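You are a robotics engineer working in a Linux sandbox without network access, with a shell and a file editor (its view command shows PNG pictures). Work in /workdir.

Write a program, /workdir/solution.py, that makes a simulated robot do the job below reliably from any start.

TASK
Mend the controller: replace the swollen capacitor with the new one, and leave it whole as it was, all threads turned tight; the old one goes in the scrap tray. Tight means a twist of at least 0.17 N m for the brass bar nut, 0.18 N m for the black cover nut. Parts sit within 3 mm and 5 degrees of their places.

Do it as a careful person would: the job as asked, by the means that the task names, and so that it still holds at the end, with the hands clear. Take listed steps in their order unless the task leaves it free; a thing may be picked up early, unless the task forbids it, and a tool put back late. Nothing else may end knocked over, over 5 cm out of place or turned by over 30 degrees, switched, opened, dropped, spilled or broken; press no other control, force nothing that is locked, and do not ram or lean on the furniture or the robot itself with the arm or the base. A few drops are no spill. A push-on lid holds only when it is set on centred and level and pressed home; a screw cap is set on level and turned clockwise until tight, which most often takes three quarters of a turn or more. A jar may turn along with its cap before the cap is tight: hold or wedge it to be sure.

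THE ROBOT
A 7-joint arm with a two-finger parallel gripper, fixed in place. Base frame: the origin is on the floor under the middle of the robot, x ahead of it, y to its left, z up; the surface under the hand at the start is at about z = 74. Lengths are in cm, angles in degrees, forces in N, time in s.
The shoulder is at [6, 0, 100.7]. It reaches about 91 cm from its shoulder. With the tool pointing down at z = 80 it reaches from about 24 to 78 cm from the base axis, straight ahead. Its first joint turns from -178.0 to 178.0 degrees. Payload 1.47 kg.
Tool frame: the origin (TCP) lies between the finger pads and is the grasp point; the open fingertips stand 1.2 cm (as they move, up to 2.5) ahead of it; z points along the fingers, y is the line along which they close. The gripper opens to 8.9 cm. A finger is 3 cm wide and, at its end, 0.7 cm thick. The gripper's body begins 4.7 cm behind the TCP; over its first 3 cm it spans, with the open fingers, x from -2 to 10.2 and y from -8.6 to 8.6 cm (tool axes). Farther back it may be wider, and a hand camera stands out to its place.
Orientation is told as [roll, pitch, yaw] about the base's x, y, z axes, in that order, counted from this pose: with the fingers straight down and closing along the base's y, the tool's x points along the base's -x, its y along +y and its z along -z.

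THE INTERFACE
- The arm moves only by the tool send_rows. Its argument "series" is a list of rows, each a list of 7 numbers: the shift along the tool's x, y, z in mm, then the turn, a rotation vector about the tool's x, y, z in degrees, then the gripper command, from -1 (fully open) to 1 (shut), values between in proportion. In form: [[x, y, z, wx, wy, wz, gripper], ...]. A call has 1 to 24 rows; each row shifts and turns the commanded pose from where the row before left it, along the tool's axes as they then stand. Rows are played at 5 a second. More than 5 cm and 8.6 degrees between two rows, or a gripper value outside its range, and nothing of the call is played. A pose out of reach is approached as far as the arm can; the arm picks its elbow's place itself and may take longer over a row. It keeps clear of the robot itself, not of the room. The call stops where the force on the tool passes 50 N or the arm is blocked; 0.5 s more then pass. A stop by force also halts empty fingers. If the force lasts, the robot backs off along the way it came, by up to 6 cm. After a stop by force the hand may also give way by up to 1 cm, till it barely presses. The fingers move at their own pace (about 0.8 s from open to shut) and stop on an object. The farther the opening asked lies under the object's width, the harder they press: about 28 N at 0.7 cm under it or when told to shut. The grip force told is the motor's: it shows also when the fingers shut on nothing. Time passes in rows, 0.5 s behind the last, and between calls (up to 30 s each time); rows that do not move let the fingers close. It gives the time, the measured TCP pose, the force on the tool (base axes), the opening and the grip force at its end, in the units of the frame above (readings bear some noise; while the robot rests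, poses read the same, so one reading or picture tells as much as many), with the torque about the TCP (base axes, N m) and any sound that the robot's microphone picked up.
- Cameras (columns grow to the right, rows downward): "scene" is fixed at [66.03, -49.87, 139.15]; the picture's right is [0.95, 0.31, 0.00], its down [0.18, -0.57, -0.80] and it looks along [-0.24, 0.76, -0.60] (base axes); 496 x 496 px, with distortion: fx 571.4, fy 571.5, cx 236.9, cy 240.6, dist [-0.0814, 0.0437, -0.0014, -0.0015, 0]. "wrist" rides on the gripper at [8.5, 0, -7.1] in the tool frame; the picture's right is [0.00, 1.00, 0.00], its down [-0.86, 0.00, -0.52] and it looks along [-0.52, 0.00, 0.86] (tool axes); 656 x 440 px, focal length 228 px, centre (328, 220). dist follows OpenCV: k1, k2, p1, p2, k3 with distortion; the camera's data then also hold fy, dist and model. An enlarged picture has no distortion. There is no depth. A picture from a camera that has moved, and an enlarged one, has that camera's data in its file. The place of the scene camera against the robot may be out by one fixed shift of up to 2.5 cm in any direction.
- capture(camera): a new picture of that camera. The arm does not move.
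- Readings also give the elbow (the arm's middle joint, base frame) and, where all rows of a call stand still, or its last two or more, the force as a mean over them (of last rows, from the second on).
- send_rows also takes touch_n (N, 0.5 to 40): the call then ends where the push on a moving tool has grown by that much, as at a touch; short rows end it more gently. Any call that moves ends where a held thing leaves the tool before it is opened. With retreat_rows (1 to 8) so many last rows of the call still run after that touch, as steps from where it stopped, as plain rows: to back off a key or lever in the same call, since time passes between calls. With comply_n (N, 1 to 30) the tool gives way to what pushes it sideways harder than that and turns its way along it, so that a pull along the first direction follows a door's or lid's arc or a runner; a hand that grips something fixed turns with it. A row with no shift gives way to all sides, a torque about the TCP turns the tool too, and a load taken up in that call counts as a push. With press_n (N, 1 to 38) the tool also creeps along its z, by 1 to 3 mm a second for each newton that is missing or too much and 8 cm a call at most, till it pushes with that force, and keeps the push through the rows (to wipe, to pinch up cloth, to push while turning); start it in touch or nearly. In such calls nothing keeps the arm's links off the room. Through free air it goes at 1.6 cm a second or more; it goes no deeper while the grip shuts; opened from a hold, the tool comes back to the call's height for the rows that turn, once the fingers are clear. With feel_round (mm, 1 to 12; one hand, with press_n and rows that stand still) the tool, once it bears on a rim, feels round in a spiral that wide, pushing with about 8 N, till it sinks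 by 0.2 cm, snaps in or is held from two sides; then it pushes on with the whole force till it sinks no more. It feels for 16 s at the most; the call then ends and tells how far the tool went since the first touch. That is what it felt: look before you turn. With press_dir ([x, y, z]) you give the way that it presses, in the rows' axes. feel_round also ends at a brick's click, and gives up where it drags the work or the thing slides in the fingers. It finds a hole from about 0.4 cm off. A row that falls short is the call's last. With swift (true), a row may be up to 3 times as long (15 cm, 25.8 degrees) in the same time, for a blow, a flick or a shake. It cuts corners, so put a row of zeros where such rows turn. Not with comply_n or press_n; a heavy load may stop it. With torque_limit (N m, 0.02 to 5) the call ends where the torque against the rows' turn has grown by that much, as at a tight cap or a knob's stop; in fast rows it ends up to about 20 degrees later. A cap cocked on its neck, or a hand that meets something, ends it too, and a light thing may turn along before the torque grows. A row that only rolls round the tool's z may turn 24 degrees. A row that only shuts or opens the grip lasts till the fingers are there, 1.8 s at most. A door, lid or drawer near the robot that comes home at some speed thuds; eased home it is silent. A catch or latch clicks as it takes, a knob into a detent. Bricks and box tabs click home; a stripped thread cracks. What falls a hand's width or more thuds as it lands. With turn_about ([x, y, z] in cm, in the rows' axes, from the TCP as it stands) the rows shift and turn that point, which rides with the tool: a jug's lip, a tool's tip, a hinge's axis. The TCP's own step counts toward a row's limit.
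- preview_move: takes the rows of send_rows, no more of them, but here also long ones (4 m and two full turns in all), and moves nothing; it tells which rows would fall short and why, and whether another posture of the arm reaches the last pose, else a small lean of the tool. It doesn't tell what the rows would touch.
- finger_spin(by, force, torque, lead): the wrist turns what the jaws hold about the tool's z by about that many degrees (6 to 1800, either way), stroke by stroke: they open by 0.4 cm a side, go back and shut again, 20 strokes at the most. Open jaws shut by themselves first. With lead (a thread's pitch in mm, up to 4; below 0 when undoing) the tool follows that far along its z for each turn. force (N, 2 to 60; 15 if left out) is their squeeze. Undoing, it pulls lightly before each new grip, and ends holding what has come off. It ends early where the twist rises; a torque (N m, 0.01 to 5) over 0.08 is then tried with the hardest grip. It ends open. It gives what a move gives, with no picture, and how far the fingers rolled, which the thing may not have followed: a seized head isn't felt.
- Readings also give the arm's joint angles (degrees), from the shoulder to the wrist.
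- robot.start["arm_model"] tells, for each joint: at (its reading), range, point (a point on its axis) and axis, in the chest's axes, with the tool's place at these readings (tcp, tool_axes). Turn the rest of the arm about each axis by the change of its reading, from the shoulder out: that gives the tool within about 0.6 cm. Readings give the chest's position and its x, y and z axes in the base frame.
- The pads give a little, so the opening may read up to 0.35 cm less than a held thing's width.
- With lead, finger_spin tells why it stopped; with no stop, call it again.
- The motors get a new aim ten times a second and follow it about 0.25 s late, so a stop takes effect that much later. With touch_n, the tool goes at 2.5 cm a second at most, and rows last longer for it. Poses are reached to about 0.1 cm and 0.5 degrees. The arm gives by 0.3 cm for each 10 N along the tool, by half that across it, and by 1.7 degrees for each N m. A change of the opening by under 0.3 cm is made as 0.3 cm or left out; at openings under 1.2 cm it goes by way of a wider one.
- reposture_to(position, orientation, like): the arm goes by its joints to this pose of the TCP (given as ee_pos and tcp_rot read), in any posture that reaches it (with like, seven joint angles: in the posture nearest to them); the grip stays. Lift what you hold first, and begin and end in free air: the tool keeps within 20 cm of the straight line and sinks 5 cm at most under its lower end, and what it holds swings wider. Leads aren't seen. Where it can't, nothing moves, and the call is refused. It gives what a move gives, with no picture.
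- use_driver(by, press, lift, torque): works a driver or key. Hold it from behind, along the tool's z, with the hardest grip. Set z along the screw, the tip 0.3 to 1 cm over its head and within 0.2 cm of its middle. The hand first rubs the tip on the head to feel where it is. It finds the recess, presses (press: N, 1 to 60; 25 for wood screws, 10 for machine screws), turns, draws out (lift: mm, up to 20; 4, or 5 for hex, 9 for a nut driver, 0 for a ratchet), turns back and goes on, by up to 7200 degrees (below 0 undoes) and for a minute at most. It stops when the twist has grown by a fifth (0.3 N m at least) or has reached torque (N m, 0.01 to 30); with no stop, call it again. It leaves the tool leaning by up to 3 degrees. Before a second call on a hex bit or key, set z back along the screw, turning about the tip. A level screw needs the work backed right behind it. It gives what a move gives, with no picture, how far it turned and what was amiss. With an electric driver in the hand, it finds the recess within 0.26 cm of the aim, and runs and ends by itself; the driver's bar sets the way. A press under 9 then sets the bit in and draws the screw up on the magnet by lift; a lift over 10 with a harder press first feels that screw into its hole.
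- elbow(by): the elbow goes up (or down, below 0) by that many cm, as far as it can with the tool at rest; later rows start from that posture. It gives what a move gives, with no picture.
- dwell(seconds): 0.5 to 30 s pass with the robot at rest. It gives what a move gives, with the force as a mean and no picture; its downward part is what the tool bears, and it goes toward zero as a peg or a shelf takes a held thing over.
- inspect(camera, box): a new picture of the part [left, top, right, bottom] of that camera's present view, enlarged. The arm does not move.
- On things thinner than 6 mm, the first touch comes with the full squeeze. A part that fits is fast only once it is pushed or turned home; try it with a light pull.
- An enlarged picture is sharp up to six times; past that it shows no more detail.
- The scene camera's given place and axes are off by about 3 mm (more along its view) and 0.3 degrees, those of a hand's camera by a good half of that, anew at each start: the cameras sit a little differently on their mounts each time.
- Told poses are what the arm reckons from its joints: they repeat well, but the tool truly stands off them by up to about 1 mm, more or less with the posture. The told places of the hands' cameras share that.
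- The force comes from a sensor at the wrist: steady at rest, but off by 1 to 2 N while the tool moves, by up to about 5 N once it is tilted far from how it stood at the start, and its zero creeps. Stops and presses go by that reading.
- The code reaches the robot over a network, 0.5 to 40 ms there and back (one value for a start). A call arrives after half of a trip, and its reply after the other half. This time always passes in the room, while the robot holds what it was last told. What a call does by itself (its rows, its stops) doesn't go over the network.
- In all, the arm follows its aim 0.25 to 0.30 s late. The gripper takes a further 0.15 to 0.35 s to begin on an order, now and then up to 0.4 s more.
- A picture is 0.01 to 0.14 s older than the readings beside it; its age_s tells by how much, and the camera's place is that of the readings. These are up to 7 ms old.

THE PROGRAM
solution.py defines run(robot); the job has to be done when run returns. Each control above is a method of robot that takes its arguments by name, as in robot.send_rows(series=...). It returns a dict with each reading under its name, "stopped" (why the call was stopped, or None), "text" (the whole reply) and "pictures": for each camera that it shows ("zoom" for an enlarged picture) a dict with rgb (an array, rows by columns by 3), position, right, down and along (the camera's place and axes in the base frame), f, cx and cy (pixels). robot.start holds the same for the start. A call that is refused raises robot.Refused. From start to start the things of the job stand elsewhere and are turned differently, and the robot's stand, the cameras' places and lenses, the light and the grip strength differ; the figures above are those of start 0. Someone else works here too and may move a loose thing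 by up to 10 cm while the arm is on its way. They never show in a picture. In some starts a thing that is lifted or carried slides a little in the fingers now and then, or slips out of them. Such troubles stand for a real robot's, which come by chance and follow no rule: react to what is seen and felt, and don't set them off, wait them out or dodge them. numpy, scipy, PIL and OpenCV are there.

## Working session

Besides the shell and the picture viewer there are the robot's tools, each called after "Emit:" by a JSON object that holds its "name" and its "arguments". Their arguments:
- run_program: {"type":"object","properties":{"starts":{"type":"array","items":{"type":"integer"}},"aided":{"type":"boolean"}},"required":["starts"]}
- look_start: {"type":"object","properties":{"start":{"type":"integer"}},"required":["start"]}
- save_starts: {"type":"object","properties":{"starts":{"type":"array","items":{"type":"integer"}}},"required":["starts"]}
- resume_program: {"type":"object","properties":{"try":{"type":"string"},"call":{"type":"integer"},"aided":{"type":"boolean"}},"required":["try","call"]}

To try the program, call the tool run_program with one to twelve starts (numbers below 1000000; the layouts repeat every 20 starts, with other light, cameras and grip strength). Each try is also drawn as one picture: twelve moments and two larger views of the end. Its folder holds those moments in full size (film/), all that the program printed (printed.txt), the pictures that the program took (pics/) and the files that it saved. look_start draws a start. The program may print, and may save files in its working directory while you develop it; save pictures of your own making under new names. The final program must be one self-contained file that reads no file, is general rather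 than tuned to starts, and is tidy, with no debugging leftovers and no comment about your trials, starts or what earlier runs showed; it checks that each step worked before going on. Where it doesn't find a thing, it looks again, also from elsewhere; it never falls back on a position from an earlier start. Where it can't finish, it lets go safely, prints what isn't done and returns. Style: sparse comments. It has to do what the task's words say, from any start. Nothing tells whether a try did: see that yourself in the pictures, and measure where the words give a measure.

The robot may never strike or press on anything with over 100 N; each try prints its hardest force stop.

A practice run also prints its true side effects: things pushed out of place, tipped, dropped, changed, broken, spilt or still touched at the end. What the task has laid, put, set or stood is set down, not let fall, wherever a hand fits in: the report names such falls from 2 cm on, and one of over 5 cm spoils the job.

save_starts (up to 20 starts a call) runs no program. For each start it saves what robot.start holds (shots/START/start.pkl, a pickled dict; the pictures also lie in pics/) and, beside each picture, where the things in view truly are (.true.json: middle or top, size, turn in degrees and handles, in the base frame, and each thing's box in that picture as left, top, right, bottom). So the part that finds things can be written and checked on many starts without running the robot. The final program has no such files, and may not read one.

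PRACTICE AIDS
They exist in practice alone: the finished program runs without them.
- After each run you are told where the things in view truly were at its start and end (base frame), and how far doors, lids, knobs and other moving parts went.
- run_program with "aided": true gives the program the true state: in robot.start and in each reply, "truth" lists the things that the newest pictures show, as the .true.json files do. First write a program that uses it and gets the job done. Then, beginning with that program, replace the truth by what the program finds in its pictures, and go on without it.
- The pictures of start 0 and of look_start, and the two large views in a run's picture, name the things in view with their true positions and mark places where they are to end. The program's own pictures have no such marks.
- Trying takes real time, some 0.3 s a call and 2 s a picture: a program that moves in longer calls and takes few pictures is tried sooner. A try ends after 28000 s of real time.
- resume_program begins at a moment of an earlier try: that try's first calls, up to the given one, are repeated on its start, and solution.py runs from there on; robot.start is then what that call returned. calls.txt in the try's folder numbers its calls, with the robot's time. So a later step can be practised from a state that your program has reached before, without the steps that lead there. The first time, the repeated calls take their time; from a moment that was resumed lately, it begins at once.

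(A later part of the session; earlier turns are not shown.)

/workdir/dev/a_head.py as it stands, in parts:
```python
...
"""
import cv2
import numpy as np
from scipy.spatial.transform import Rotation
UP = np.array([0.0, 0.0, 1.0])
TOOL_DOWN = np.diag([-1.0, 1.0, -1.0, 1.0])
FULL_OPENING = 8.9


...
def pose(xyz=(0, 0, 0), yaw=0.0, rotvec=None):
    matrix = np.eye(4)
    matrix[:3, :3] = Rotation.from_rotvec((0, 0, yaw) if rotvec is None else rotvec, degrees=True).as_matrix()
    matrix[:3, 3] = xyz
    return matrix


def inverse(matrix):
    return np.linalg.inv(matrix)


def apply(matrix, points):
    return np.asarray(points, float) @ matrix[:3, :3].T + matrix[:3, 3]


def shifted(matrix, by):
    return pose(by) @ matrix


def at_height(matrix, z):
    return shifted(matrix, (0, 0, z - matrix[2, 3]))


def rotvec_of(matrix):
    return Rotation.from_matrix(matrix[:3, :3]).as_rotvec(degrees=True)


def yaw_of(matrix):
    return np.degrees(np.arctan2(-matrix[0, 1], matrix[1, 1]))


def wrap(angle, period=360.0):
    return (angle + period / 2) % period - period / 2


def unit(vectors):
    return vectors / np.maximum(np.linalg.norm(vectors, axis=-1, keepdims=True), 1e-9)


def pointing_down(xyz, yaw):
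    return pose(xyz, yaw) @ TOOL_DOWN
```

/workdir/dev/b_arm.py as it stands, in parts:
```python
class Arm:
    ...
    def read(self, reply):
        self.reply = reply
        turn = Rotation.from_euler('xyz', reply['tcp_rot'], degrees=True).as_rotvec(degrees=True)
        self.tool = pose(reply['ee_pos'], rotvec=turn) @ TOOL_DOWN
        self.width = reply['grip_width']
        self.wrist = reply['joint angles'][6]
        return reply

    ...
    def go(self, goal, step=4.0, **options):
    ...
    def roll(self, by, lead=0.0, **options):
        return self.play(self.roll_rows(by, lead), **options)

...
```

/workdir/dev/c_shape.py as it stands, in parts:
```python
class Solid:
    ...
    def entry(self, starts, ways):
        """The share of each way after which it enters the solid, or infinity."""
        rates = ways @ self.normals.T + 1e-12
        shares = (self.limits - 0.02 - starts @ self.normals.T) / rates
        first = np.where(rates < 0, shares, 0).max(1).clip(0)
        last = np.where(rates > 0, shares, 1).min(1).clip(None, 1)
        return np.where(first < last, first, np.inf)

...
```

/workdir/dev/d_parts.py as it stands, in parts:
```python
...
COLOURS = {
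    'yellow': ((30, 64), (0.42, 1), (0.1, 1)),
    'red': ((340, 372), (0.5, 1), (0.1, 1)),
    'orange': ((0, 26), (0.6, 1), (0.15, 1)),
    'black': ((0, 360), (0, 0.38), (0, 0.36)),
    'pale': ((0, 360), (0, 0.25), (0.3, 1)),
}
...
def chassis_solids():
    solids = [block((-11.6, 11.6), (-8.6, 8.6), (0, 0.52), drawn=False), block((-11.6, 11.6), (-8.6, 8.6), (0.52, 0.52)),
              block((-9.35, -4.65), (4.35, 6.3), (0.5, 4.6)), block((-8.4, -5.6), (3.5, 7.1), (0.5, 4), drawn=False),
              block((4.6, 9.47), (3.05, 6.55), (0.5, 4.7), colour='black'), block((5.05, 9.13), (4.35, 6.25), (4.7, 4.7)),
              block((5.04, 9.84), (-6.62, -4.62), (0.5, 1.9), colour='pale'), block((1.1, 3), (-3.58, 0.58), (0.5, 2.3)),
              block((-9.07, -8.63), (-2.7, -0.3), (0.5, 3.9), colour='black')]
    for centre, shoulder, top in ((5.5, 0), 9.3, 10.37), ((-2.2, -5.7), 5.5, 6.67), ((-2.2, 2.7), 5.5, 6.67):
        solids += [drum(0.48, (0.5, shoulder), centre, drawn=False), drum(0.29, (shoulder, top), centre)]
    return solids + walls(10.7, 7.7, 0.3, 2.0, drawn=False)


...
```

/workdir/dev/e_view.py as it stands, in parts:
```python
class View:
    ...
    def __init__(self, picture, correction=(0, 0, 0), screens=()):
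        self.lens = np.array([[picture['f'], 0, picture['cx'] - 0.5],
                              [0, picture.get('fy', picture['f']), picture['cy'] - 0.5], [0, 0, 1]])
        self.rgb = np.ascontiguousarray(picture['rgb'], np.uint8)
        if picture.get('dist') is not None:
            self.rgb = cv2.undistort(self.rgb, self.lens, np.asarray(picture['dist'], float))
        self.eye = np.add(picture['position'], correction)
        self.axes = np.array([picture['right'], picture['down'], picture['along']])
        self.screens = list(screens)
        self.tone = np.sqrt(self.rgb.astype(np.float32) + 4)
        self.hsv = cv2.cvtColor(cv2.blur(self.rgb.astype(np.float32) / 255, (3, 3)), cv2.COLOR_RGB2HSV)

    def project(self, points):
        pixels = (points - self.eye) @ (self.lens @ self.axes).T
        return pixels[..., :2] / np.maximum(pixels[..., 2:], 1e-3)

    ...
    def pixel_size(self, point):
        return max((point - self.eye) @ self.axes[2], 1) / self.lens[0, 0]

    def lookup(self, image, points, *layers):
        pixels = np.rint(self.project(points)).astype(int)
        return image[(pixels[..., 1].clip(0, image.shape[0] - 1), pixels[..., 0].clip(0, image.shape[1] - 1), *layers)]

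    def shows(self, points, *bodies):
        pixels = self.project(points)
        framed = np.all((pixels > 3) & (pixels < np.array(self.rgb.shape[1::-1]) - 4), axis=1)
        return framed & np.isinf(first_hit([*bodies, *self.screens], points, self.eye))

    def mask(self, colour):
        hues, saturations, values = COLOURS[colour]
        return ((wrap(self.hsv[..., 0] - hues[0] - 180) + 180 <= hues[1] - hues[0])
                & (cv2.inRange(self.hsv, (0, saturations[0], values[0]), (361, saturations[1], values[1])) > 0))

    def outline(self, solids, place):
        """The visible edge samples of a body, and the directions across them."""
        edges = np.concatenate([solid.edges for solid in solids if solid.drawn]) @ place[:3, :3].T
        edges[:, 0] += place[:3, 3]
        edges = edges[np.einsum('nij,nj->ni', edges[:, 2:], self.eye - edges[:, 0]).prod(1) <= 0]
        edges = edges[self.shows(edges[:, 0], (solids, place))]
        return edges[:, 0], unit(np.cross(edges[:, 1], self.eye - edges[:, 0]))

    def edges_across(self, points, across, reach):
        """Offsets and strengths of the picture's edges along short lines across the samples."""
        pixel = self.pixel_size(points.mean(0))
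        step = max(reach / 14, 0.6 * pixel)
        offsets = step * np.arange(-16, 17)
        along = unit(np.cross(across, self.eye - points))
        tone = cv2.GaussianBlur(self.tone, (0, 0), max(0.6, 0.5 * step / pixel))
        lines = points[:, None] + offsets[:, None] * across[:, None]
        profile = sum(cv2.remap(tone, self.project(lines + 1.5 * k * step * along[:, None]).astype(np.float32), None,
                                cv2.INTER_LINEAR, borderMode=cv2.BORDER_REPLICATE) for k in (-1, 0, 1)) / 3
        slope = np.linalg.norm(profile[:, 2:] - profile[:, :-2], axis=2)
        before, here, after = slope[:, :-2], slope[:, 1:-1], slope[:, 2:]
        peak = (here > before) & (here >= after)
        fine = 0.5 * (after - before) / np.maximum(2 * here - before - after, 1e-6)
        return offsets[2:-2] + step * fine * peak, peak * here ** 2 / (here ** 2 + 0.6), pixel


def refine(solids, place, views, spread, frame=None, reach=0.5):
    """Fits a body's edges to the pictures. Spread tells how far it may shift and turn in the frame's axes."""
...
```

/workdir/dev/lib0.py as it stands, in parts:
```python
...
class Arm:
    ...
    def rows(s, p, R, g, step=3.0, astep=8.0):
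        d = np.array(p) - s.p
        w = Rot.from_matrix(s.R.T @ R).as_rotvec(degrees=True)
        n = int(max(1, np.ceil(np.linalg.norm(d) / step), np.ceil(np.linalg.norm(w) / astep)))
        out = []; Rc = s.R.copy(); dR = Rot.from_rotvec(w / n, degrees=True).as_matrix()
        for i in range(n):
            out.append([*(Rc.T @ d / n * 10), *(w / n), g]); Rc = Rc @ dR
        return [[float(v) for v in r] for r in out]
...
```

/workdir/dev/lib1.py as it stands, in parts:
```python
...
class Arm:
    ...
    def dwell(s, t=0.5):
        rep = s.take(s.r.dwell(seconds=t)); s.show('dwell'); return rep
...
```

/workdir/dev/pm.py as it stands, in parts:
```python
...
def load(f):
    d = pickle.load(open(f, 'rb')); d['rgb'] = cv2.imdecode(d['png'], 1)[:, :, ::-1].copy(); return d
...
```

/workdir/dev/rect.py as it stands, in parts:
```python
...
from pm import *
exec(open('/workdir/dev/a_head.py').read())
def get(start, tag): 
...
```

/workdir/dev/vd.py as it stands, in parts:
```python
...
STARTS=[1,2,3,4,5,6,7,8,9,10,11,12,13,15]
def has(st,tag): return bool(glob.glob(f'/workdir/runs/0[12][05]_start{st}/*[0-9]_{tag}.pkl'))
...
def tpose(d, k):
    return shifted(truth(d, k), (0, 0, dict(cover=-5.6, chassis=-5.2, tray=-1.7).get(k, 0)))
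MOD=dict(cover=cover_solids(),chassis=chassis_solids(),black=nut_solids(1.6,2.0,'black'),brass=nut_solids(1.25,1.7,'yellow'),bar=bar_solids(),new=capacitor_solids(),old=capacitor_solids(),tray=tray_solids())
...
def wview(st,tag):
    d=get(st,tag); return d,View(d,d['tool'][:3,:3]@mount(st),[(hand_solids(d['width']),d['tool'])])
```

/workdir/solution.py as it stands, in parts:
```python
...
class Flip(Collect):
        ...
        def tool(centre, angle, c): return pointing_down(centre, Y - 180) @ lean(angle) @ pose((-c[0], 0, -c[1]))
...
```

View /tmp/m1.png

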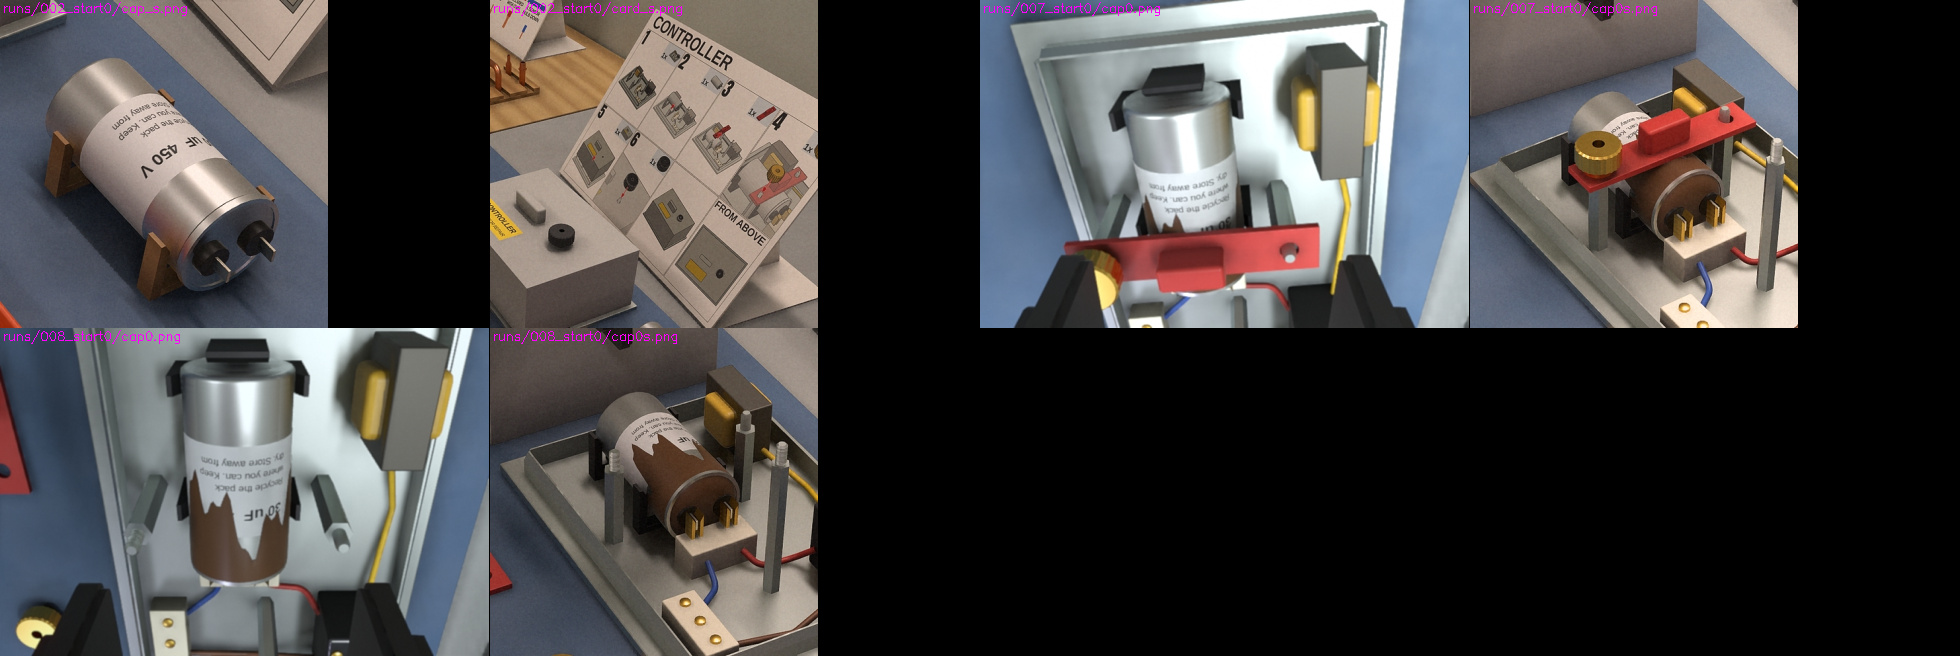

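```bash
cd /workdir && for s in 2 3 4 5 7 8 9 10 11 13; do echo "== $s"; grep -E "touch|TOUCH|STOP" runs/020_start$s/printed.txt | sed 's/^[0-9.]* //; s/touch //; s/ w .*//' | tr '\n' ';'; echo; done; grep -h "engaged" runs/020_start*/printed.txt | cut -d' ' -f3- | head -30
```

```text
== 2
0.04 [0.4, -0.1, 0.1];0.01 [0.2, -0.1, -2.2];0.09 [0.3, -0.4, 0.2];0.01 [0.0, -0.3, 1.0];0.13 [1.0, -1.0, -0.5];0.01 [0.9, -0.1, 0.2];-0.02 [0.0, -1.0, 0.6];0.08 [0.5, -1.1, 0.0];0.01 [0.6, -0.8, -2.5];-0.03 [2.6, -2.4, -2.2];
== 3
0.16 [0.4, 0.1, 0.4];-0.08 [0.2, -0.2, -2.0];0.03 [0.4, -0.1, 0.8];-0.05 [0.6, 0.7, 0.2];0.03 [0.4, 0.3, -0.1];-0.02 [0.7, 0.0, 0.3];0.02 [0.2, -0.1, 1.0];-0.09 [0.5, -0.2, 0.5];-0.04 [0.2, 0.2, -1.9];-0.01 [0.3, 0.3, 0.9];
== 4
0.17 [0.0, -0.3, 0.9];-0.11 [0.1, -0.2, -2.2];0.07 [-0.1, 0.1, 0.1];0.05 [0.4, 0.6, 0.3];-0.04 [0.3, 0.2, -0.1];0.02 [-0.5, -2.7, 1.6];0.23 [1.0, -0.3, -0.4];0.01 [1.5, 0.8, -2.3];0.07 [1.3, 0.3, -2.3];0.01 [0.2, 0.1, 0.4];
== 5
0.15 [-0.1, -0.1, 0.2];0.91 [0.0, 0.0, -2.7];-0.01 [0.3, -0.3, -0.1];0.06 [0.3, -0.3, -0.3];0.01 [0.6, -0.1, -0.6];0.29 [-0.1, -0.4, -0.3];-0.05 [0.3, -0.1, -0.6];0.1 [0.5, 1.0, -2.1];0.02 [0.2, -1.2, -3.7];
== 7
0.15 [0.3, 0.5, 0.0];-0.04 [0.0, 0.2, -2.8];0.15 [0.0, 0.2, 0.3];0.01 [0.1, 0.2, -0.4];-0.02 [0.5, -0.2, -0.1];0.06 [-3.0, -3.6, 1.5];0.08 [-0.2, 0.3, 0.3];-0.2 [1.1, -0.3, -3.1];0.06 [-0.8, -0.1, -2.9];-0.2 [-1.3, -0.9, 0.0];
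== 8
0.1 [-0.2, 0.1, 0.5];0.66 [-0.2, 0.0, -1.6];0.07 [-0.6, -0.5, 0.1];0.02 [-0.4, 0.2, 0.2];0.21 [-0.3, -0.1, -1.2];0.05 [-0.3, -0.5, 0.1];0.03 [-0.3, -0.7, 0.5];0.14 [-0.1, -0.4, 0.1];
== 9
0.06 [0.3, 0.1, 0.0];0.01 [0.1, 0.0, -2.4];0.12 [-0.7, -0.4, 1.3];-0.09 [0.1, -0.5, 0.0];-0.02 [-0.1, 0.3, -0.7];0.04 [-0.1, -0.6, -0.1];0.6 [1.2, -1.8, -0.4];0.0 [2.0, -0.2, -1.5];0.05 [-0.8, -0.3, -2.9];-0.17 [-0.1, 0.1, -0.1];
== 10
0.14 [0.1, -0.1, 0.6];0.0 [-0.1, -0.1, -2.2];0.12 [0.1, -0.3, 0.5];-0.01 [-0.1, 0.0, -0.1];-0.05 [0.4, -0.2, -0.2];0.06 [-0.6, -0.7, 0.5];-0.03 [0.2, 0.0, 0.2];-0.11 [-0.2, -0.2, -0.1];0.04 [-0.5, 0.0, -2.6];-0.04 [0.0, -0.3, 0.5];
== 11
0.13 [0.3, 0.0, 0.1];-0.06 [0.4, -0.1, -2.5];-0.02 [0.2, 0.1, 0.1];0.1 [-0.4, -0.2, 0.8];-0.04 [0.2, -0.4, 0.1];0.05 [0.5, -1.4, 0.4];-0.07 [0.1, -0.3, 0.1];-0.06 [1.6, -0.6, -0.2];-0.01 [0.4, 0.1, -3.1];-0.02 [-0.3, -0.2, 0.0];
== 13
0.11 [0.0, -0.5, -0.5];-0.02 [0.1, -0.3, -2.7];0.09 [-0.1, 0.4, 0.0];0.11 [0.0, -0.1, 0.0];0.17 [-0.3, 0.0, -0.2];0.05 [0.3, -0.6, -0.1];0.0 [-0.6, 0.3, 0.8];-0.1 [-0.2, 0.1, 0.3];0.0 [-0.3, -0.1, -2.1];0.06 [-0.3, -0.4, 0.1];
True 420 [81.3, 83.0] 83.97
True 560 [84.9, 86.9] 87.85
True 420 [81.3, 83.0] 83.9
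True 560 [84.9, 86.9] 87.53
True 420 [81.3, 83.0] 83.89
True 560 [85.0, 87.0] 87.62
True 420 [81.3, 83.0] 84.33
True 560 [84.9, 86.9] 87.76
True 420 [81.3, 83.0] 84.01
True 560 [84.9, 86.9] 87.66
True 420 [81.3, 83.0] 83.97
True 560 [84.9, 86.9] 87.69
True 420 [81.3, 83.0] 84.07
True 420 [81.3, 83.0] 83.89
True 560 [84.9, 86.9] 87.6
True 420 [81.3, 83.0] 84.24
True 420 [81.3, 83.0] 84.11
True 560 [84.9, 86.9] 87.68
```

```bash
cd /workdir && python3 - <<'EOF'
s=open('dev/e_view.py').read()
s=s.replace('''    def mask(self, colour):
        hues, saturations, values = COLOURS[colour]
        return ((wrap(self.hsv[..., 0] - hues[0] - 180) + 180 <= hues[1] - hues[0])
                & (cv2.inRange(self.hsv, (0, saturations[0], values[0]), (361, saturations[1], values[1])) > 0))
''','''    @cached_property
    def colours(self):
        """One mask for each of the named colours."""
        hsv = cv2.cvtColor(cv2.blur(self.rgb.astype(np.float32) / 255, (3, 3)), cv2.COLOR_RGB2HSV)
        return np.dstack([((hsv[..., 0] - hue[0]) % 360 <= hue[1] - hue[0])
                          & (cv2.inRange(hsv, (0, saturation[0], value[0]), (361, saturation[1], value[1])) > 0)
                          for hue, saturation, value in COLOURS.values()])

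    @cached_property
    def distances(self):
        """For eight directions, each pixel's distance from the nearest edge that runs that way."""
        tone = cv2.GaussianBlur(self.tone, (0, 0), 0.9)
        slopes = np.stack([cv2.Sobel(tone, -1, 1, 0), cv2.Sobel(tone, -1, 0, 1)])
        dx, dy = np.take_along_axis(slopes, np.hypot(*slopes).argmax(2)[None, ..., None], 3)[..., 0]
        edges = cv2.Canny(np.int16(100 * dx), np.int16(100 * dy), 110, 200, L2gradient=True) > 0
        angles = np.degrees(np.arctan2(dy, dx))
        return np.dstack([cv2.distanceTransform(np.uint8(~edges | (abs(wrap(angles - angle, 180)) > 20)), cv2.DIST_L2, 3)
                          for angle in np.arange(8) * 22.5])
''')
s=s.replace('''        self.hsv = cv2.cvtColor(cv2.blur(self.rgb.astype(np.float32) / 255, (3, 3)), cv2.COLOR_RGB2HSV)\n''','')
s=s.replace('''    def edges_across(''','''    def colour_match(self, solids, place, shifts=np.zeros((1, 3))):
        """For each shift, the share of the body's visible surface that has its due colour."""
        shares = []
        for solid in solids:
            points = apply(place, solid.skin[::3])
            points = points[self.shows(points, (solids, place))] if solid.colour else ()
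            if len(points):
                layer = list(COLOURS).index(solid.colour)
                shares.append(self.lookup(self.colours, points + shifts[:, None], layer).mean(1))
        return np.mean(shares, axis=0) if shares else np.zeros(len(shifts))

    def edge_match(self, solids, place, shifts, tolerance):
        points, across = self.outline(solids, place)
        if len(points) < 30:
            return np.zeros(len(shifts))
        normals = self.project(points + 0.01 * across) - self.project(points)
        layers = np.rint(np.degrees(np.arctan2(normals[:, 1], normals[:, 0])) / 22.5).astype(int) % 8
        distances = self.lookup(self.distances, points + shifts[:, None], layers)
        return np.exp(-0.5 * (distances / np.hypot(0.8, tolerance / self.pixel_size(place[:3, 3]))) ** 2).mean(1)

    def edges_across(''')
s+='''

def search(solids, guesses, view, radius, step):
    """Slides each guess about and returns (match, place) for its best spot, the best first."""
    steps = step * np.arange(-round(radius / step), round(radius / step) + 1)
    grid = np.stack(np.meshgrid(steps, steps, [0]), -1).reshape(-1, 3)
    found = []
    for guess in guesses:
        colour = view.colour_match(solids, guess, grid)
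        likely = colour > max(0.3, 0.7 * colour.max())
        if likely.any():
            match = view.edge_match(solids, guess, grid[likely], 0.6 * step) * np.sqrt(colour[likely])
            found.append((match.max(), shifted(guess, grid[likely][match.argmax()])))
    return sorted(found, key=lambda entry: -entry[0])
'''
open('dev/e_view.py','w').write(s)
s=open('dev/a_head.py').read()
s=s.replace('import cv2\n','from functools import cached_property\n\nimport cv2\n')
open('dev/a_head.py','w').write(s)
s=open('dev/d_parts.py').read()
s=s.replace("(0.5, 3.9), colour='black')","(0.5, 3.9))").replace("(0, 0.38), (0, 0.36)","(0, 0.3), (0, 0.42)").replace("'pale': ((0, 360), (0, 0.25), (0.3, 1))","'pale': ((0, 360), (0, 0.24), (0.25, 1)),\n    'blue': ((195, 230), (0.2, 0.65), (0.15, 1))").replace("(340, 372), (0.5, 1)","(340, 368), (0.45, 1)").replace("(0, 26), (0.6, 1)","(2, 24), (0.55, 1)")
open('dev/d_parts.py','w').write(s)
EOF
cat > /tmp/t.py <<'EOF'
import sys,time; sys.path.insert(0,'/workdir/dev')
from vd import *
rng=np.random.default_rng(0)
STEP=dict(cover=.3,chassis=.3,black=.15,brass=.15,bar=.2,new=.25,old=.25,tray=.3)
for k,tags in dict(cover=['cal0','cal1','cover_on','cover_again','cover_in'],black=['black_on','black_again','black_in'],brass=['brass_on','brass_again','brass_in'],bar=['bar_on','bar_again','bar_in'],new=['new_on','new_in'],old=['old_on','tray_after'],tray=['tray_over','cal1'],chassis=['open_90','open_D','empty_D','new_over','bar_over']).items():
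  for tag in tags:
    R=[]; t=time.time()
    for st in STARTS:
        if not has(st,tag) or (st==12 and tag in('new_in','bar_in','new_over','bar_over')): continue
        d,v=wview(st,tag); T=tpose(d,k); S=MOD[k]
        shown={t_['name'] for t_ in d['truth']}
        v.screens+=[(MOD[o],tpose(d,o)) for o in d['known'] if o!=k]
        G=shifted(T,np.r_[rng.uniform(-1,1,2),0])@pose(yaw=rng.uniform(-4,4))
        f=search(S,[G@pose(yaw=a) for a in (np.arange(-6,7,2) if k not in('black','brass') else [0])],v,1.5,STEP[k])
        P,s=refine(S,f[0][1],[v],[1,1,.02,.02,.02,3],None,0.3)
        P2,s2=refine(S,P,[v],[1,1,1,5,5,3],None,0.2)
        E=inverse(T)@P; E2=inverse(P)@P2
        R.append(np.r_[E[:2,3],rotvec_of(E)[2]*(k not in('black','brass')),E2[:3,3],rotvec_of(E2)[:2],f[0][0],s,s2-s,v.colour_match(S,P)[0]])
    R=np.array(R); print(f'{k:8}{tag:12}','max err',abs(R[:,:3]).max(0).round(2),'free',abs(R[:,3:8]).max(0).round(2),'min',R[:,[8,9,11]].min(0).round(2),'gain',R[:,10].max().round(2),round((time.time()-t)/len(R),2))
EOF
OMP_NUM_THREADS=1 python3 /tmp/t.py
```

```text
cover   cal0         max err [0.32 0.15 0.59] free [0.08 0.09 0.14 0.75 0.35] min [0.73 0.73 0.88] gain 0.09 0.36
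cover   cal1         max err [0.1  0.15 0.61] free [0.04 0.09 0.13 0.43 0.61] min [0.69 0.72 0.88] gain 0.13 0.29
cover   cover_on     max err [0.11 0.19 0.65] free [0.04 0.05 0.09 0.45 0.22] min [0.61 0.65 0.89] gain 0.14 0.28
cover   cover_again  max err [0.17 0.21 0.32] free [0.02 0.06 0.1  0.49 0.22] min [0.69 0.7  0.88] gain 0.18 0.35
cover   cover_in     max err [0.39 0.15 0.48] free [0.13 0.07 0.14 0.44 1.  ] min [0.63 0.49 0.89] gain 0.13 0.34
black   black_on     max err [0.12 0.22 0.  ] free [0.05 0.07 0.16 0.76 0.41] min [0.84 0.61 1.  ] gain 0.07 0.25
black   black_again  max err [0.16 0.12 0.  ] free [0.02 0.05 0.17 0.37 0.84] min [0.87 0.59 1.  ] gain 0.04 0.28
black   black_in     max err [0.13 0.29 0.  ] free [0.03 0.1  0.21 0.71 0.57] min [0.79 0.59 1.  ] gain 0.12 0.28
brass   brass_on     max err [0.1  0.16 0.  ] free [0.08 0.09 0.19 1.06 1.03] min [0.87 0.66 1.  ] gain 0.05 0.27
brass   brass_again  max err [0.21 0.09 0.  ] free [0.03 0.1  0.23 0.99 0.74] min [0.86 0.63 1.  ] gain 0.04 0.28
brass   brass_in     max err [0.17 0.16 0.  ] free [0.07 0.12 0.22 1.13 1.12] min [0.87 0.65 1.  ] gain 0.07 0.26
bar     bar_on       max err [0.15 0.21 0.6 ] free [0.01 0.11 0.31 1.03 0.73] min [0.84 0.6  0.96] gain 0.13 0.28
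bar     bar_again    max err [0.19 0.12 0.29] free [0.01 0.09 0.27 0.98 0.66] min [0.68 0.67 0.81] gain 0.14 0.33
bar     bar_in       max err [0.18 0.12 0.56] free [0.01 0.2  0.37 1.06 0.63] min [0.83 0.62 1.  ] gain 0.14 0.31
new     new_on       max err [0.15 0.21 0.6 ] free [0.11 0.01 0.21 0.99 0.71] min [0.74 0.49 1.  ] gain 0.12 0.33
new     new_in       max err [0.09 0.14 0.5 ] free [0.06 0.03 0.34 0.3  1.73] min [0.8  0.54 1.  ] gain 0.07 0.33
old     old_on       max err [0.11 0.17 1.07] free [0.1  0.09 0.28 1.1  1.63] min [0.66 0.53 0.67] gain 0.02 0.32
old     tray_after   max err [0.12 0.29 1.32] free [0.07 0.01 0.18 0.22 0.4 ] min [0.56 0.51 0.62] gain 0.02 0.33
tray    tray_over    max err [0.28 1.02 3.38] free [0.06 0.03 0.1  0.42 0.86] min [0.74 0.49 1.  ] gain 0.08 0.24
tray    cal1         max err [0.32 0.3  0.56] free [0.1  0.07 0.13 0.48 0.39] min [0.67 0.68 1.  ] gain 0.13 0.25
chassis open_90      max err [0.16 0.18 0.63] free [0.01 0.05 0.1  0.72 0.43] min [0.59 0.59 0.71] gain 0.05 0.63
chassis open_D       max err [0.12 0.19 0.66] free [0.04 0.01 0.11 0.39 0.67] min [0.62 0.65 0.73] gain 0.05 0.64
chassis empty_D      max err [0.16 0.17 0.56] free [0.01 0.01 0.15 0.3  0.26] min [0.56 0.64 0.7 ] gain 0.07 0.66
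chassis new_over     max err [0.12 0.21 0.54] free [0.03 0.02 0.15 0.28 0.83] min [0.39 0.59 0.  ] gain 0.06 0.56
chassis bar_over     max err [0.16 0.15 0.57] free [0.02 0.03 0.13 0.31 0.59] min [0.52 0.57 0.59] gain 0.11 0.59
```

```bash
cd /workdir && cat > dev/ex_settle.py <<'EOF'

class Ex(Collect):
    def run(s):
        a = s.a; a.anchor = lambda: None
        kit = at_height(s.P('cover'), 0); Y = yaw_of(kit)
        K = lambda x, y, z, dy=0: pointing_down(apply(kit, (x, y, z)), Y + dy)
        f = open('log.txt', 'w')
        def err(tag, g): print(tag, (10 * (a.tool[:3, 3] - g[:3, 3])).round(1), rotvec_of(a.tool @ inverse(g)).round(2), file=f)
        a.go(at_height(a.aim, 112))
        for x, y, dy in [(5, 0, 0), (-2, -6, -90), (-25, 0, 0), (15, -2, -180), (-2, -6, -48), (20, 0, 0)]:
            a.go(K(x, y, 104, dy)); err('across', K(x, y, 104, dy))
            g = K(x, y, 97, dy); a.go(g, touch_n=10); err(' down', g)
            a.read(s.r.dwell(seconds=0.5)); err(' dwell', g)
            a.read(s.r.dwell(seconds=2)); err(' dwell2', g)
            for _ in range(2):
                a.aim = a.tool.copy(); a.go(g); err(' corr', g)
            g = K(x, y, 95.5, dy); a.go(g, step=0.15, touch_n=10); err(' slow', g)
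            a.aim = a.tool.copy(); g = K(x, y, 95, dy); a.go(g, step=0.15, touch_n=10); err(' slow2', g)
            a.roll(-60); err(' roll', K(x, y, 95, dy + 60)); a.roll(60); err(' back', g)
            a.go(K(x, y, 104, dy)); err(' up', K(x, y, 104, dy))
            a.read(s.r.dwell(seconds=0.5)); err(' dwell', K(x, y, 104, dy))
            a.read(s.r.dwell(seconds=2)); err(' dwell2', K(x, y, 104, dy))
        f.close()


def run(robot):
    Ex(robot).run()
EOF
cat dev/a_head.py dev/b_arm.py dev/collect.py dev/ex_settle.py > solution.py
```

```text
(no output)
```

Emit:
{"name": "run_program", "arguments": {"starts": [0,10], "aided": true}}

```text
start 0: the program ran to its end; ended at 139 s after 79 calls; force stops 0; side effects: none; picture: runs/022_start0/film.png
truly, at the start (base frame, cm): new capacitor middle [68.2, 10.6, 77.5], turned 45.0 degrees; controller cover middle [48.7, 23.8, 81.1], turned -45.0 degrees; black cover nut middle [52.6, 19.9, 85.5], turned -45.0 degrees; scrap tray top [58.6, -0.9, 75.3], turned -45.0 degrees; blue kit board middle [45.8, 22.4, 76.0], turned -45.0 degrees; controller chassis middle [48.7, 23.8, 80.1], turned -45.0 degrees
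truly, at the end (base frame, cm): new capacitor middle [68.2, 10.6, 77.5], turned 45.0 degrees; controller cover middle [48.7, 23.8, 81.1], turned -45.0 degrees; black cover nut middle [52.6, 19.9, 85.5], turned -45.0 degrees; scrap tray top [58.6, -0.9, 75.3], turned -45.0 degrees; scrap tray middle [58.6, -0.9, 76.6], turned -45.0 degrees; controller chassis middle [48.7, 23.8, 80.1], turned -45.0 degrees; blue kit board middle [45.8, 22.4, 76.0], turned -45.0 degrees; controller leaflet middle [66.1, 43.1, 87.3], turned -50.0 degrees

start 10: the program ran to its end; ended at 134 s after 79 calls; force stops 0; side effects: none; picture: runs/022_start10/film.png
truly, at the start (base frame, cm): new capacitor middle [67.1, 9.8, 77.5], turned 41.0 degrees; controller cover middle [48.5, 24.3, 81.1], turned -49.0 degrees; black cover nut middle [52.1, 20.1, 85.5], turned -49.0 degrees; scrap tray top [56.7, -1.1, 75.3], turned -49.0 degrees; controller chassis middle [48.5, 24.3, 80.1], turned -49.0 degrees; blue kit board middle [45.6, 23.0, 76.0], turned -49.0 degrees; controller leaflet middle [66.6, 44.7, 87.3], turned -59.0 degrees
truly, at the end (base frame, cm): new capacitor middle [67.1, 9.8, 77.5], turned 41.0 degrees; controller cover middle [48.5, 24.3, 81.1], turned -49.0 degrees; black cover nut middle [52.1, 20.1, 85.5], turned -49.0 degrees; scrap tray top [56.7, -1.1, 75.3], turned -49.0 degrees; scrap tray middle [56.7, -1.1, 76.6], turned -49.0 degrees; controller chassis middle [48.5, 24.3, 80.1], turned -49.0 degrees; blue kit board middle [45.6, 23.0, 76.0], turned -49.0 degrees; controller leaflet middle [66.6, 44.7, 87.3], turned -59.0 degrees
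```

```bash
cd /workdir && paste runs/022_start0/log.txt runs/022_start10/log.txt | expand -t 52
```

```text
across [-0.2  1.   0.9] [0.  0.  0.3]               across [-0.5  0.3  0.2] [-0.12  0.29 -0.1 ]
 down [0.7 0.4 0.4] [0.07 0.07 0.3 ]                 down [-0.3 -0.6  0.2] [-0.2   0.23  0.1 ]
 dwell [0.7 0.5 0.5] [0.  0.  0.3]                   dwell [-0.2 -0.5  0.6] [-0.2   0.23  0.1 ]
 dwell2 [0.7 0.5 0.5] [0.  0.  0.3]                  dwell2 [-0.2 -0.5  0.6] [-0.2   0.23  0.1 ]
 corr [-0.2  0.2 -0.5] [ 0.   0.  -0.2]              corr [-0.1  0.5 -0.3] [ 0.26 -0.3   0.1 ]
 corr [-0.3 -0.1  0.5] [ 0.   0.  -0.2]              corr [ 1.  -0.7 -0.5] [-0.2   0.23 -0.4 ]
 slow [ 0.1 -0.   0.4] [ 0.   0.  -0.2]              slow [ 0.3 -0.2 -0.4] [-0.2   0.23 -0.5 ]
 slow2 [-0.5 -0.3 -0.7] [0.07 0.07 0.3 ]             slow2 [ 0.5 -0.3  0.8] [ 0.26 -0.3   0.  ]
 roll [-0.4 -0.4  0.2] [-0.03  0.1   0.2 ]           roll [0.1 0.2 0.5] [ 0.12 -0.08  0.5 ]
 back [-0.4 -0.3 -0.6] [0. 0. 0.]                    back [0.1 0.5 0.8] [-0.01 -0.14  0.  ]
 up [-0.2 -0.  -0.1] [0.  0.  0.3]                   up [-0.4 -0.2 -0.3] [-0.01 -0.14  0.2 ]
 dwell [-0.1  0.1 -0.2] [0.  0.  0.3]                dwell [-0.2 -0.2  0.2] [-0.01 -0.14  0.2 ]
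 dwell2 [-0.1  0.1 -0.1] [0.  0.  0.3]               dwell2 [-0.2 -0.2  0.2] [-0.01 -0.14  0.2 ]
across [-0.6 -1.3 -0.1] [-0.    0.14  0.1 ]         across [-0.3 -0.1 -0.2] [-0.08 -0.21  0.2 ]
 down [-0.2 -0.6 -0.5] [-0.    0.28  0.3 ]           down [-0.4 -0.5  0. ] [-0.08 -0.21  0.4 ]
 dwell [-0.2 -0.6 -0.2] [0.07 0.21 0.3 ]             dwell [-0.4 -0.5  0.3] [-0.08 -0.21  0.4 ]
 dwell2 [-0.2 -0.6 -0.2] [0.07 0.21 0.3 ]            dwell2 [-0.4 -0.5  0.3] [-0.08 -0.21  0.4 ]
 corr [ 0.1  0.3 -0.1] [ 0.14 -0.28 -0.2 ]           corr [ 0.7  0.4 -0.8] [-0.09 -0.21 -0.1 ]
 corr [ 0.6 -0.6 -0.1] [ 0.07  0.21 -0.2 ]           corr [-0.3 -0.6  0.6] [ 0.52  0.32 -0.2 ]
 slow [-0.3 -0.3 -0.2] [ 0.    0.28 -0.2 ]           slow [-1.  -0.1 -0.3] [ 0.45  0.39 -0.1 ]
 slow2 [ 0.1 -0.1  0.9] [-0.35 -0.35  0.4 ]          slow2 [ 0.3 -0.2  0.7] [-0.01 -0.14 -0.1 ]
 roll [ 0.6 -0.3  0. ] [-0.14 -0.25  0.5 ]           roll [ 0.2 -0.3  0.8] [-0.26 -0.25  0.2 ]
 back [ 0.1 -0.   0.5] [-0.28 -0.    0.2 ]           back [1.  0.1 1. ] [0. 0. 0.]
 up [-0.7  0.1  0.2] [-0.21 -0.35  0.4 ]             up [-0.1  0.2  0.9] [ 0.07 -0.08  0.3 ]
 dwell [-0.6  0.6  0.4] [-0.21 -0.35  0.4 ]          dwell [0.1 0.3 0.4] [0.  0.  0.3]
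 dwell2 [-0.6  0.6  0.5] [-0.21 -0.35  0.4 ]         dwell2 [0.1 0.3 0.5] [0.  0.  0.3]
across [-1.1  0.2 -0.5] [-0.28 -0.28  0.1 ]         across [-0.4  0.  -0.5] [-0.16 -0.27  0.2 ]
 down [-0.7 -0.8 -1. ] [-0.28 -0.28  0.5 ]           down [-0.2 -0.6  0. ] [-0.16 -0.27  0.1 ]
 dwell [-0.6 -0.9 -0.9] [-0.28 -0.28  0.5 ]          dwell [-0.2 -0.5  0.3] [-0.16 -0.27  0.1 ]
 dwell2 [-0.6 -0.9 -0.9] [-0.28 -0.28  0.5 ]         dwell2 [-0.2 -0.5  0.2] [-0.16 -0.27  0.1 ]
 corr [0.2 0.1 0.3] [ 0.14 -0.14 -0.1 ]              corr [ 0.1  0.4 -0.8] [-0.2   0.23  0.1 ]
 corr [-0.1  0.1  0.3] [ 0.07  0.35 -0.1 ]           corr [-0.3 -0.1  0.2] [ 0.14 -0.01 -0.1 ]
 slow [-0.4  0.3 -0.2] [ 0.07  0.35 -0.1 ]           slow [0.2 0.1 0.8] [ 0.08  0.07 -0.1 ]
 slow2 [-0.5  0.3  0.1] [ 0.21 -0.07 -0.  ]          slow2 [ 0.1 -0.1 -0.6] [ 0.08  0.07 -0.1 ]
 roll [ 0.1 -0.5  0.2] [ 0.15 -0.17  0.  ]           roll [ 0.6 -0.7 -0.5] [ 0.22 -0.06  0.1 ]
 back [-0.1  0.7  0.1] [-0.14 -0.28 -0.1 ]           back [ 0.3  0.1 -0.9] [-0.01 -0.14 -0.1 ]
 up [-0.4  0.1 -0.6] [-0.14 -0.28  0.1 ]             up [ 0.3 -0.6 -1.1] [-0.01 -0.14  0.2 ]
 dwell [-0.5  0.  -0.2] [-0.14 -0.28  0.1 ]          dwell [ 0.3 -0.4 -1.1] [-0.01 -0.14  0.2 ]
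 dwell2 [-0.4  0.1 -0.2] [-0.14 -0.28  0.1 ]         dwell2 [ 0.3 -0.4 -1.1] [-0.01 -0.14  0.2 ]
across [-0.  -0.3  1.5] [ 0.14 -0.   -0.2 ]         across [-0.7 -0.8 -0.6] [ 0.36  0.05 -0.2 ]
 down [-0.4 -0.1  0.9] [ 0.07  0.07 -0.  ]           down [ 0.1 -0.9 -1.3] [ 0.22  0.06 -0.  ]
 dwell [-0.3  0.   1.3] [ 0.07 -0.07 -0.  ]          dwell [ 0.2 -0.9 -0.8] [ 0.28 -0.02 -0.  ]
 dwell2 [-0.3  0.   1.2] [ 0.07 -0.07 -0.  ]         dwell2 [ 0.2 -0.9 -0.8] [ 0.28 -0.02 -0.  ]
 corr [-0.1 -0.4  0.2] [0.  0.  0.1]                 corr [-0.1  0.4  0.3] [-0.22 -0.06 -0.  ]
 corr [0.4 0.2 0. ] [ 0.07 -0.07 -0.  ]              corr [-0.1  0.3  0.2] [-0.22 -0.06 -0.  ]
 slow [ 0.5  0.1 -0.1] [ 0.07  0.07 -0.  ]           slow [-0.5  0.4 -0.5] [-0.22 -0.06 -0.  ]
 slow2 [-0.6  0.3 -0.2] [-0.42 -0.14 -0.  ]          slow2 [-0.1 -1.1 -0.2] [ 0.28 -0.02 -0.  ]
 roll [-0.5  1.2  0.4] [-0.44  0.09  0.  ]           roll [ 0.2 -0.7  0.7] [0.2  0.04 0.2 ]
 back [-0.2  0.2  0.1] [-0.28  0.   -0.4 ]           back [ 0.4 -0.7  0.7] [ 0.13 -0.15 -0.3 ]
 up [-0.4  0.6 -0.9] [-0.35  0.07 -0.1 ]             up [-0.1 -1.3  0.2] [ 0.13 -0.15 -0.1 ]
 dwell [-0.3  0.7  0.3] [-0.28  0.   -0.1 ]          dwell [-0.  -1.1  0.3] [ 0.13 -0.15 -0.1 ]
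 dwell2 [-0.3  0.7  0.2] [-0.28  0.   -0.1 ]         dwell2 [-0.  -1.1  0.3] [ 0.13 -0.15 -0.1 ]
across [-0.9  1.4 -0.6] [-0.3   0.02  0.1 ]         across [ 0.1 -0.4  0.4] [ 0.2  -0.02  0.  ]
 down [-0.6  0.8 -0.8] [-0.29  0.12 -0.2 ]           down [ 0.4 -0.5  0.7] [ 0.21  0.07 -0.2 ]
 dwell [-0.6  0.9 -0.4] [-0.29  0.12 -0.2 ]          dwell [ 0.4 -0.5  0.9] [ 0.21  0.07 -0.2 ]
 dwell2 [-0.6  0.9 -0.5] [-0.29  0.12 -0.2 ]         dwell2 [ 0.4 -0.5  0.8] [ 0.21  0.07 -0.2 ]
 corr [ 0.1 -0.1 -0.5] [-0.12 -0.39 -0.2 ]           corr [-0.6  0.4 -0.3] [0.21 0.08 0.4 ]
 corr [ 0.2 -0.4  0. ] [0.11 0.29 0.3 ]              corr [ 0.5 -0.3  0.8] [-0.2   0.02 -0.2 ]
 slow [0.3 0.1 0.4] [0.11 0.29 0.3 ]                 slow [ 0.7 -0.2  0.4] [-0.3   0.04 -0.1 ]
 slow2 [ 0.1  0.1 -0.5] [ 0.29 -0.22 -0.2 ]          slow2 [-0.6 -0.4  0.8] [ 0.2  -0.02 -0.2 ]
 roll [-0.1  0.1 -0.5] [ 0.25 -0.16  0.3 ]           roll [ 0.1 -0.6  0.1] [ 0.04 -0.28  0.1 ]
 back [-0.1  0.1 -0.4] [-0.12 -0.29 -0.1 ]           back [-0.2 -0.6  0. ] [ 0.05 -0.41 -0.2 ]
 up [-0.8 -0.6 -0.5] [-0.12 -0.29  0.  ]             up [-1.1 -0.3  0.5] [ 0.05 -0.41  0.1 ]
 dwell [-0.5 -0.6 -0.4] [-0.12 -0.29  0.  ]          dwell [-0.8 -0.1  0.3] [ 0.06 -0.31  0.1 ]
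 dwell2 [-0.5 -0.6 -0.4] [-0.12 -0.29  0.  ]         dwell2 [-0.8 -0.2  0.4] [ 0.06 -0.31  0.1 ]
across [-0.6 -0.6  0.6] [ 0.21 -0.21 -0.3 ]         across [-1.3 -1.1  1.4] [ 0.21 -0.08  0.2 ]
 down [-0.7 -0.7 -0.1] [ 0.21 -0.21 -0.3 ]           down [-1.1 -1.4  0.5] [ 0.13 -0.15  0.  ]
 dwell [-0.7 -0.6 -0.1] [ 0.14 -0.14 -0.3 ]          dwell [-1.1 -1.5  0.8] [ 0.13 -0.15  0.  ]
 dwell2 [-0.7 -0.6 -0.1] [ 0.14 -0.14 -0.3 ]         dwell2 [-1.1 -1.5  0.8] [ 0.13 -0.15  0.  ]
 corr [0.2 0.5 0. ] [ 0.14 -0.14  0.2 ]              corr [-0.2  0.6 -0.3] [ 0.13 -0.15  0.  ]
 corr [ 0.5  0.  -0.2] [-0.5   0.21  0.3 ]           corr [ 0.1 -0.7 -0.3] [ 0.13 -0.15  0.  ]
 slow [-0.4 -0.4  0.5] [-0.42  0.14  0.2 ]           slow [ 0.5 -0.5  0.2] [ 0.13 -0.15  0.  ]
 slow2 [ 0.9  0.1 -0.3] [ 0.14 -0.14 -0.3 ]          slow2 [-0.6  0.2 -0.5] [-0.33  0.38  0.  ]
 roll [ 0.2  0.5 -0.3] [ 0.24 -0.14  0.  ]           roll [-0.3  0.7  0.7] [-0.2  -0.04  0.  ]
 back [-0.  -0.4 -0.2] [ 0.07 -0.07 -0.1 ]           back [-0.4  0.5  0.1] [-0.19  0.37 -0.5 ]
 up [-0.3 -0.4 -1.3] [ 0.14 -0.   -0.1 ]             up [ 0.2  0.9 -1.2] [-0.19  0.37 -0.2 ]
 dwell [-0.1 -0.4 -1.1] [ 0.07 -0.07 -0.1 ]          dwell [ 0.2  0.8 -0.2] [-0.19  0.37 -0.2 ]
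 dwell2 [-0.1 -0.5 -1. ] [ 0.07 -0.07 -0.1 ]         dwell2 [ 0.2  0.8 -0.2] [-0.19  0.37 -0.2 ]
```

```bash
cd /workdir && mkdir -p dev/old && cp dev/b_arm.py dev/old/b_arm_aim.py && cat > dev/b_arm.py <<'EOF'


def forearm_span(tool):
    """The least distance from the shoulder to the wrist's bend at this pose."""
    x, y, z = apply(inverse(tool), SHOULDER)
    return np.hypot(np.hypot(x, y) - 7.6, z + 24.7)


def within_reach(tool):
    while forearm_span(tool) > LONGEST_SPAN:
        tool = shifted(tool, 0.1 * unit((SHOULDER - tool[:3, 3]) * (1, 1, 0)))
    return tool


def bearing(place):
    x, y, _ = place[:3, 3] - SHOULDER
    return np.degrees(np.arctan2(y, x))


def wrist_at(tool):
    """The last joint's angle with the arm in its plain posture."""
    return wrap(bearing(tool) - yaw_of(tool) - 180)


class Arm:
    """Turns goal poses into rows."""

    def __init__(self, robot):
        self.robot = robot
        self.read(robot.start)
        self.opening = self.width

    def read(self, reply):
        turn = Rotation.from_euler('xyz', reply['tcp_rot'], degrees=True).as_rotvec(degrees=True)
        self.tool = pose(reply['ee_pos'], rotvec=turn) @ TOOL_DOWN
        self.width, self.joints = reply['grip_width'], reply['joint angles']
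        self.twist, self.text = reply['ft_torque'][2], reply.get('text') or ''
        return not reply.get('stopped')

    def row(self, change=np.eye(4)):
        command = np.clip(1 - 2 * self.opening / FULL_OPENING, -1, 1)
        return [float(value) for value in (*change[:3, 3] * 10, *rotvec_of(change), command)]

    def play(self, rows, **options):
        """Sends the rows and tells whether all of them were played."""
        return all(self.read(self.robot.send_rows(series=rows[first:first + 24], **options))
                   for first in range(0, len(rows), 24))

    def turn_to(self, goal):
        """The change of yaw that gets to the goal without passing the last joint's stop."""
        turn = wrap(yaw_of(goal) - yaw_of(self.tool))
        return turn + 360 * round((self.joints[6] - wrist_at(goal) - turn) / 360)

    def path(self, start, goal, step):
        turn, shift = self.turn_to(goal), goal[:3, 3] - start[:3, 3]
        lean = rotvec_of(pose(yaw=-turn) @ goal @ inverse(start))
        count = int(max(np.linalg.norm(shift) / step, (abs(turn) + np.linalg.norm(lean)) / 8.4)) + 1
        return [within_reach(shifted(turned(turned(start, share * lean), share * turn * UP), share * shift))
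                for share in np.arange(1, count + 1) / count]

    def go(self, goal, step=3.0, **options):
        poses = [self.tool, *self.path(self.tool, goal, step)]
        return self.play([self.row(inverse(a) @ b) for a, b in zip(poses, poses[1:])], **options)

    def feel(self, goal, force, step=0.15):
        """Goes toward the goal; a touch counts once it is felt twice at one spot. Tells whether the way was free."""
        touched = None
        for _ in range(8):
            if self.go(goal, step, touch_n=force):
                return True
            if touched is not None and distance(touched, self.tool) < 0.15:
                break
            touched, step = self.tool, 0.15
        return False

    def roll_rows(self, by, lead=0.0):
        count = int(abs(by) / 23) + 1
        return [self.row(pose((0, 0, lead * by / 360 / count), by / count))] * count

    def roll(self, by, lead=0.0, **options):
        return self.play(self.roll_rows(by, lead), **options)

    def grip(self, opening):
        self.opening = opening
        self.play([self.row()])

    def rest(self, seconds=0.5):
        self.read(self.robot.dwell(seconds=seconds))

    def untwist(self, yaw):
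        """Brings a twisted arm into its plain posture, with the tool pointing down at that yaw."""
        if abs(self.joints[2]) > 15:
            goal = pointing_down(self.tool[:3, 3], yaw)
            like = [float(angle) for angle in (bearing(goal), 0, 0, 100, 0, 80, wrist_at(goal))]
            with suppress(self.robot.Refused):
                self.read(self.robot.reposture_to(
                    position=goal[:3, 3].tolist(), orientation=[0, 0, float(wrap(yaw))], like=like))
EOF
python3 - <<'EOF'
s=open('dev/a_head.py').read()
s=s.replace('from functools import cached_property\n','from contextlib import suppress\nfrom functools import cached_property\n')
s=s.replace('FULL_OPENING = 8.9\n','SHOULDER = np.array([6.0, 0.0, 100.7])\nLONGEST_SPAN = 63.6\nFULL_OPENING = 8.9\nTABLE_HEIGHT = 74.0\nTHREAD_LEAD = 0.1\n')
s=s.replace('''def at_height(''','''def turned(matrix, rotvec):
    """Turns a pose about its own origin by a rotation vector in base axes."""
    return pose(matrix[:3, 3], rotvec=rotvec) @ shifted(matrix, -matrix[:3, 3])


def at_height(''')
s=s.replace('''def wrap(''','''def tilt_of(matrix):
    return np.degrees(np.arccos(np.clip(matrix[2, 2], -1, 1)))


def distance(a, b):
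    return np.linalg.norm(a[:3, 3] - b[:3, 3])


def wrap(''')
open('dev/a_head.py','w').write(s)
EOF
sed -n 1,25p dev/a_head.py; python3 - <<'EOF'
import pickle
st=pickle.load(open('/workdir/shots/3/start.pkl','rb')); print(st.keys())
EOF
```

```text
"""Replaces the swollen capacitor of the controller and closes the controller again.

Lengths are in cm and angles in degrees. Poses are 4 x 4 matrices in the robot's base frame.
"""
from contextlib import suppress
from functools import cached_property

import cv2
import numpy as np
from scipy.spatial.transform import Rotation

UP = np.array([0.0, 0.0, 1.0])
TOOL_DOWN = np.diag([-1.0, 1.0, -1.0, 1.0])
SHOULDER = np.array([6.0, 0.0, 100.7])
LONGEST_SPAN = 63.6
FULL_OPENING = 8.9
TABLE_HEIGHT = 74.0
THREAD_LEAD = 0.1


class Trouble(Exception):
    """A step did not work and may be tried again."""


def pose(xyz=(0, 0, 0), yaw=0.0, rotvec=None):
dict_keys(['stopped', 'text', 'time_s', 'ee_pos', 'tcp_rot', 'force', 'ft_torque', 'grip_width', 'finger_force', 'joint angles', 'elbow', 'chest position', 'chest axes', 'pictures', 'arm_model'])
```

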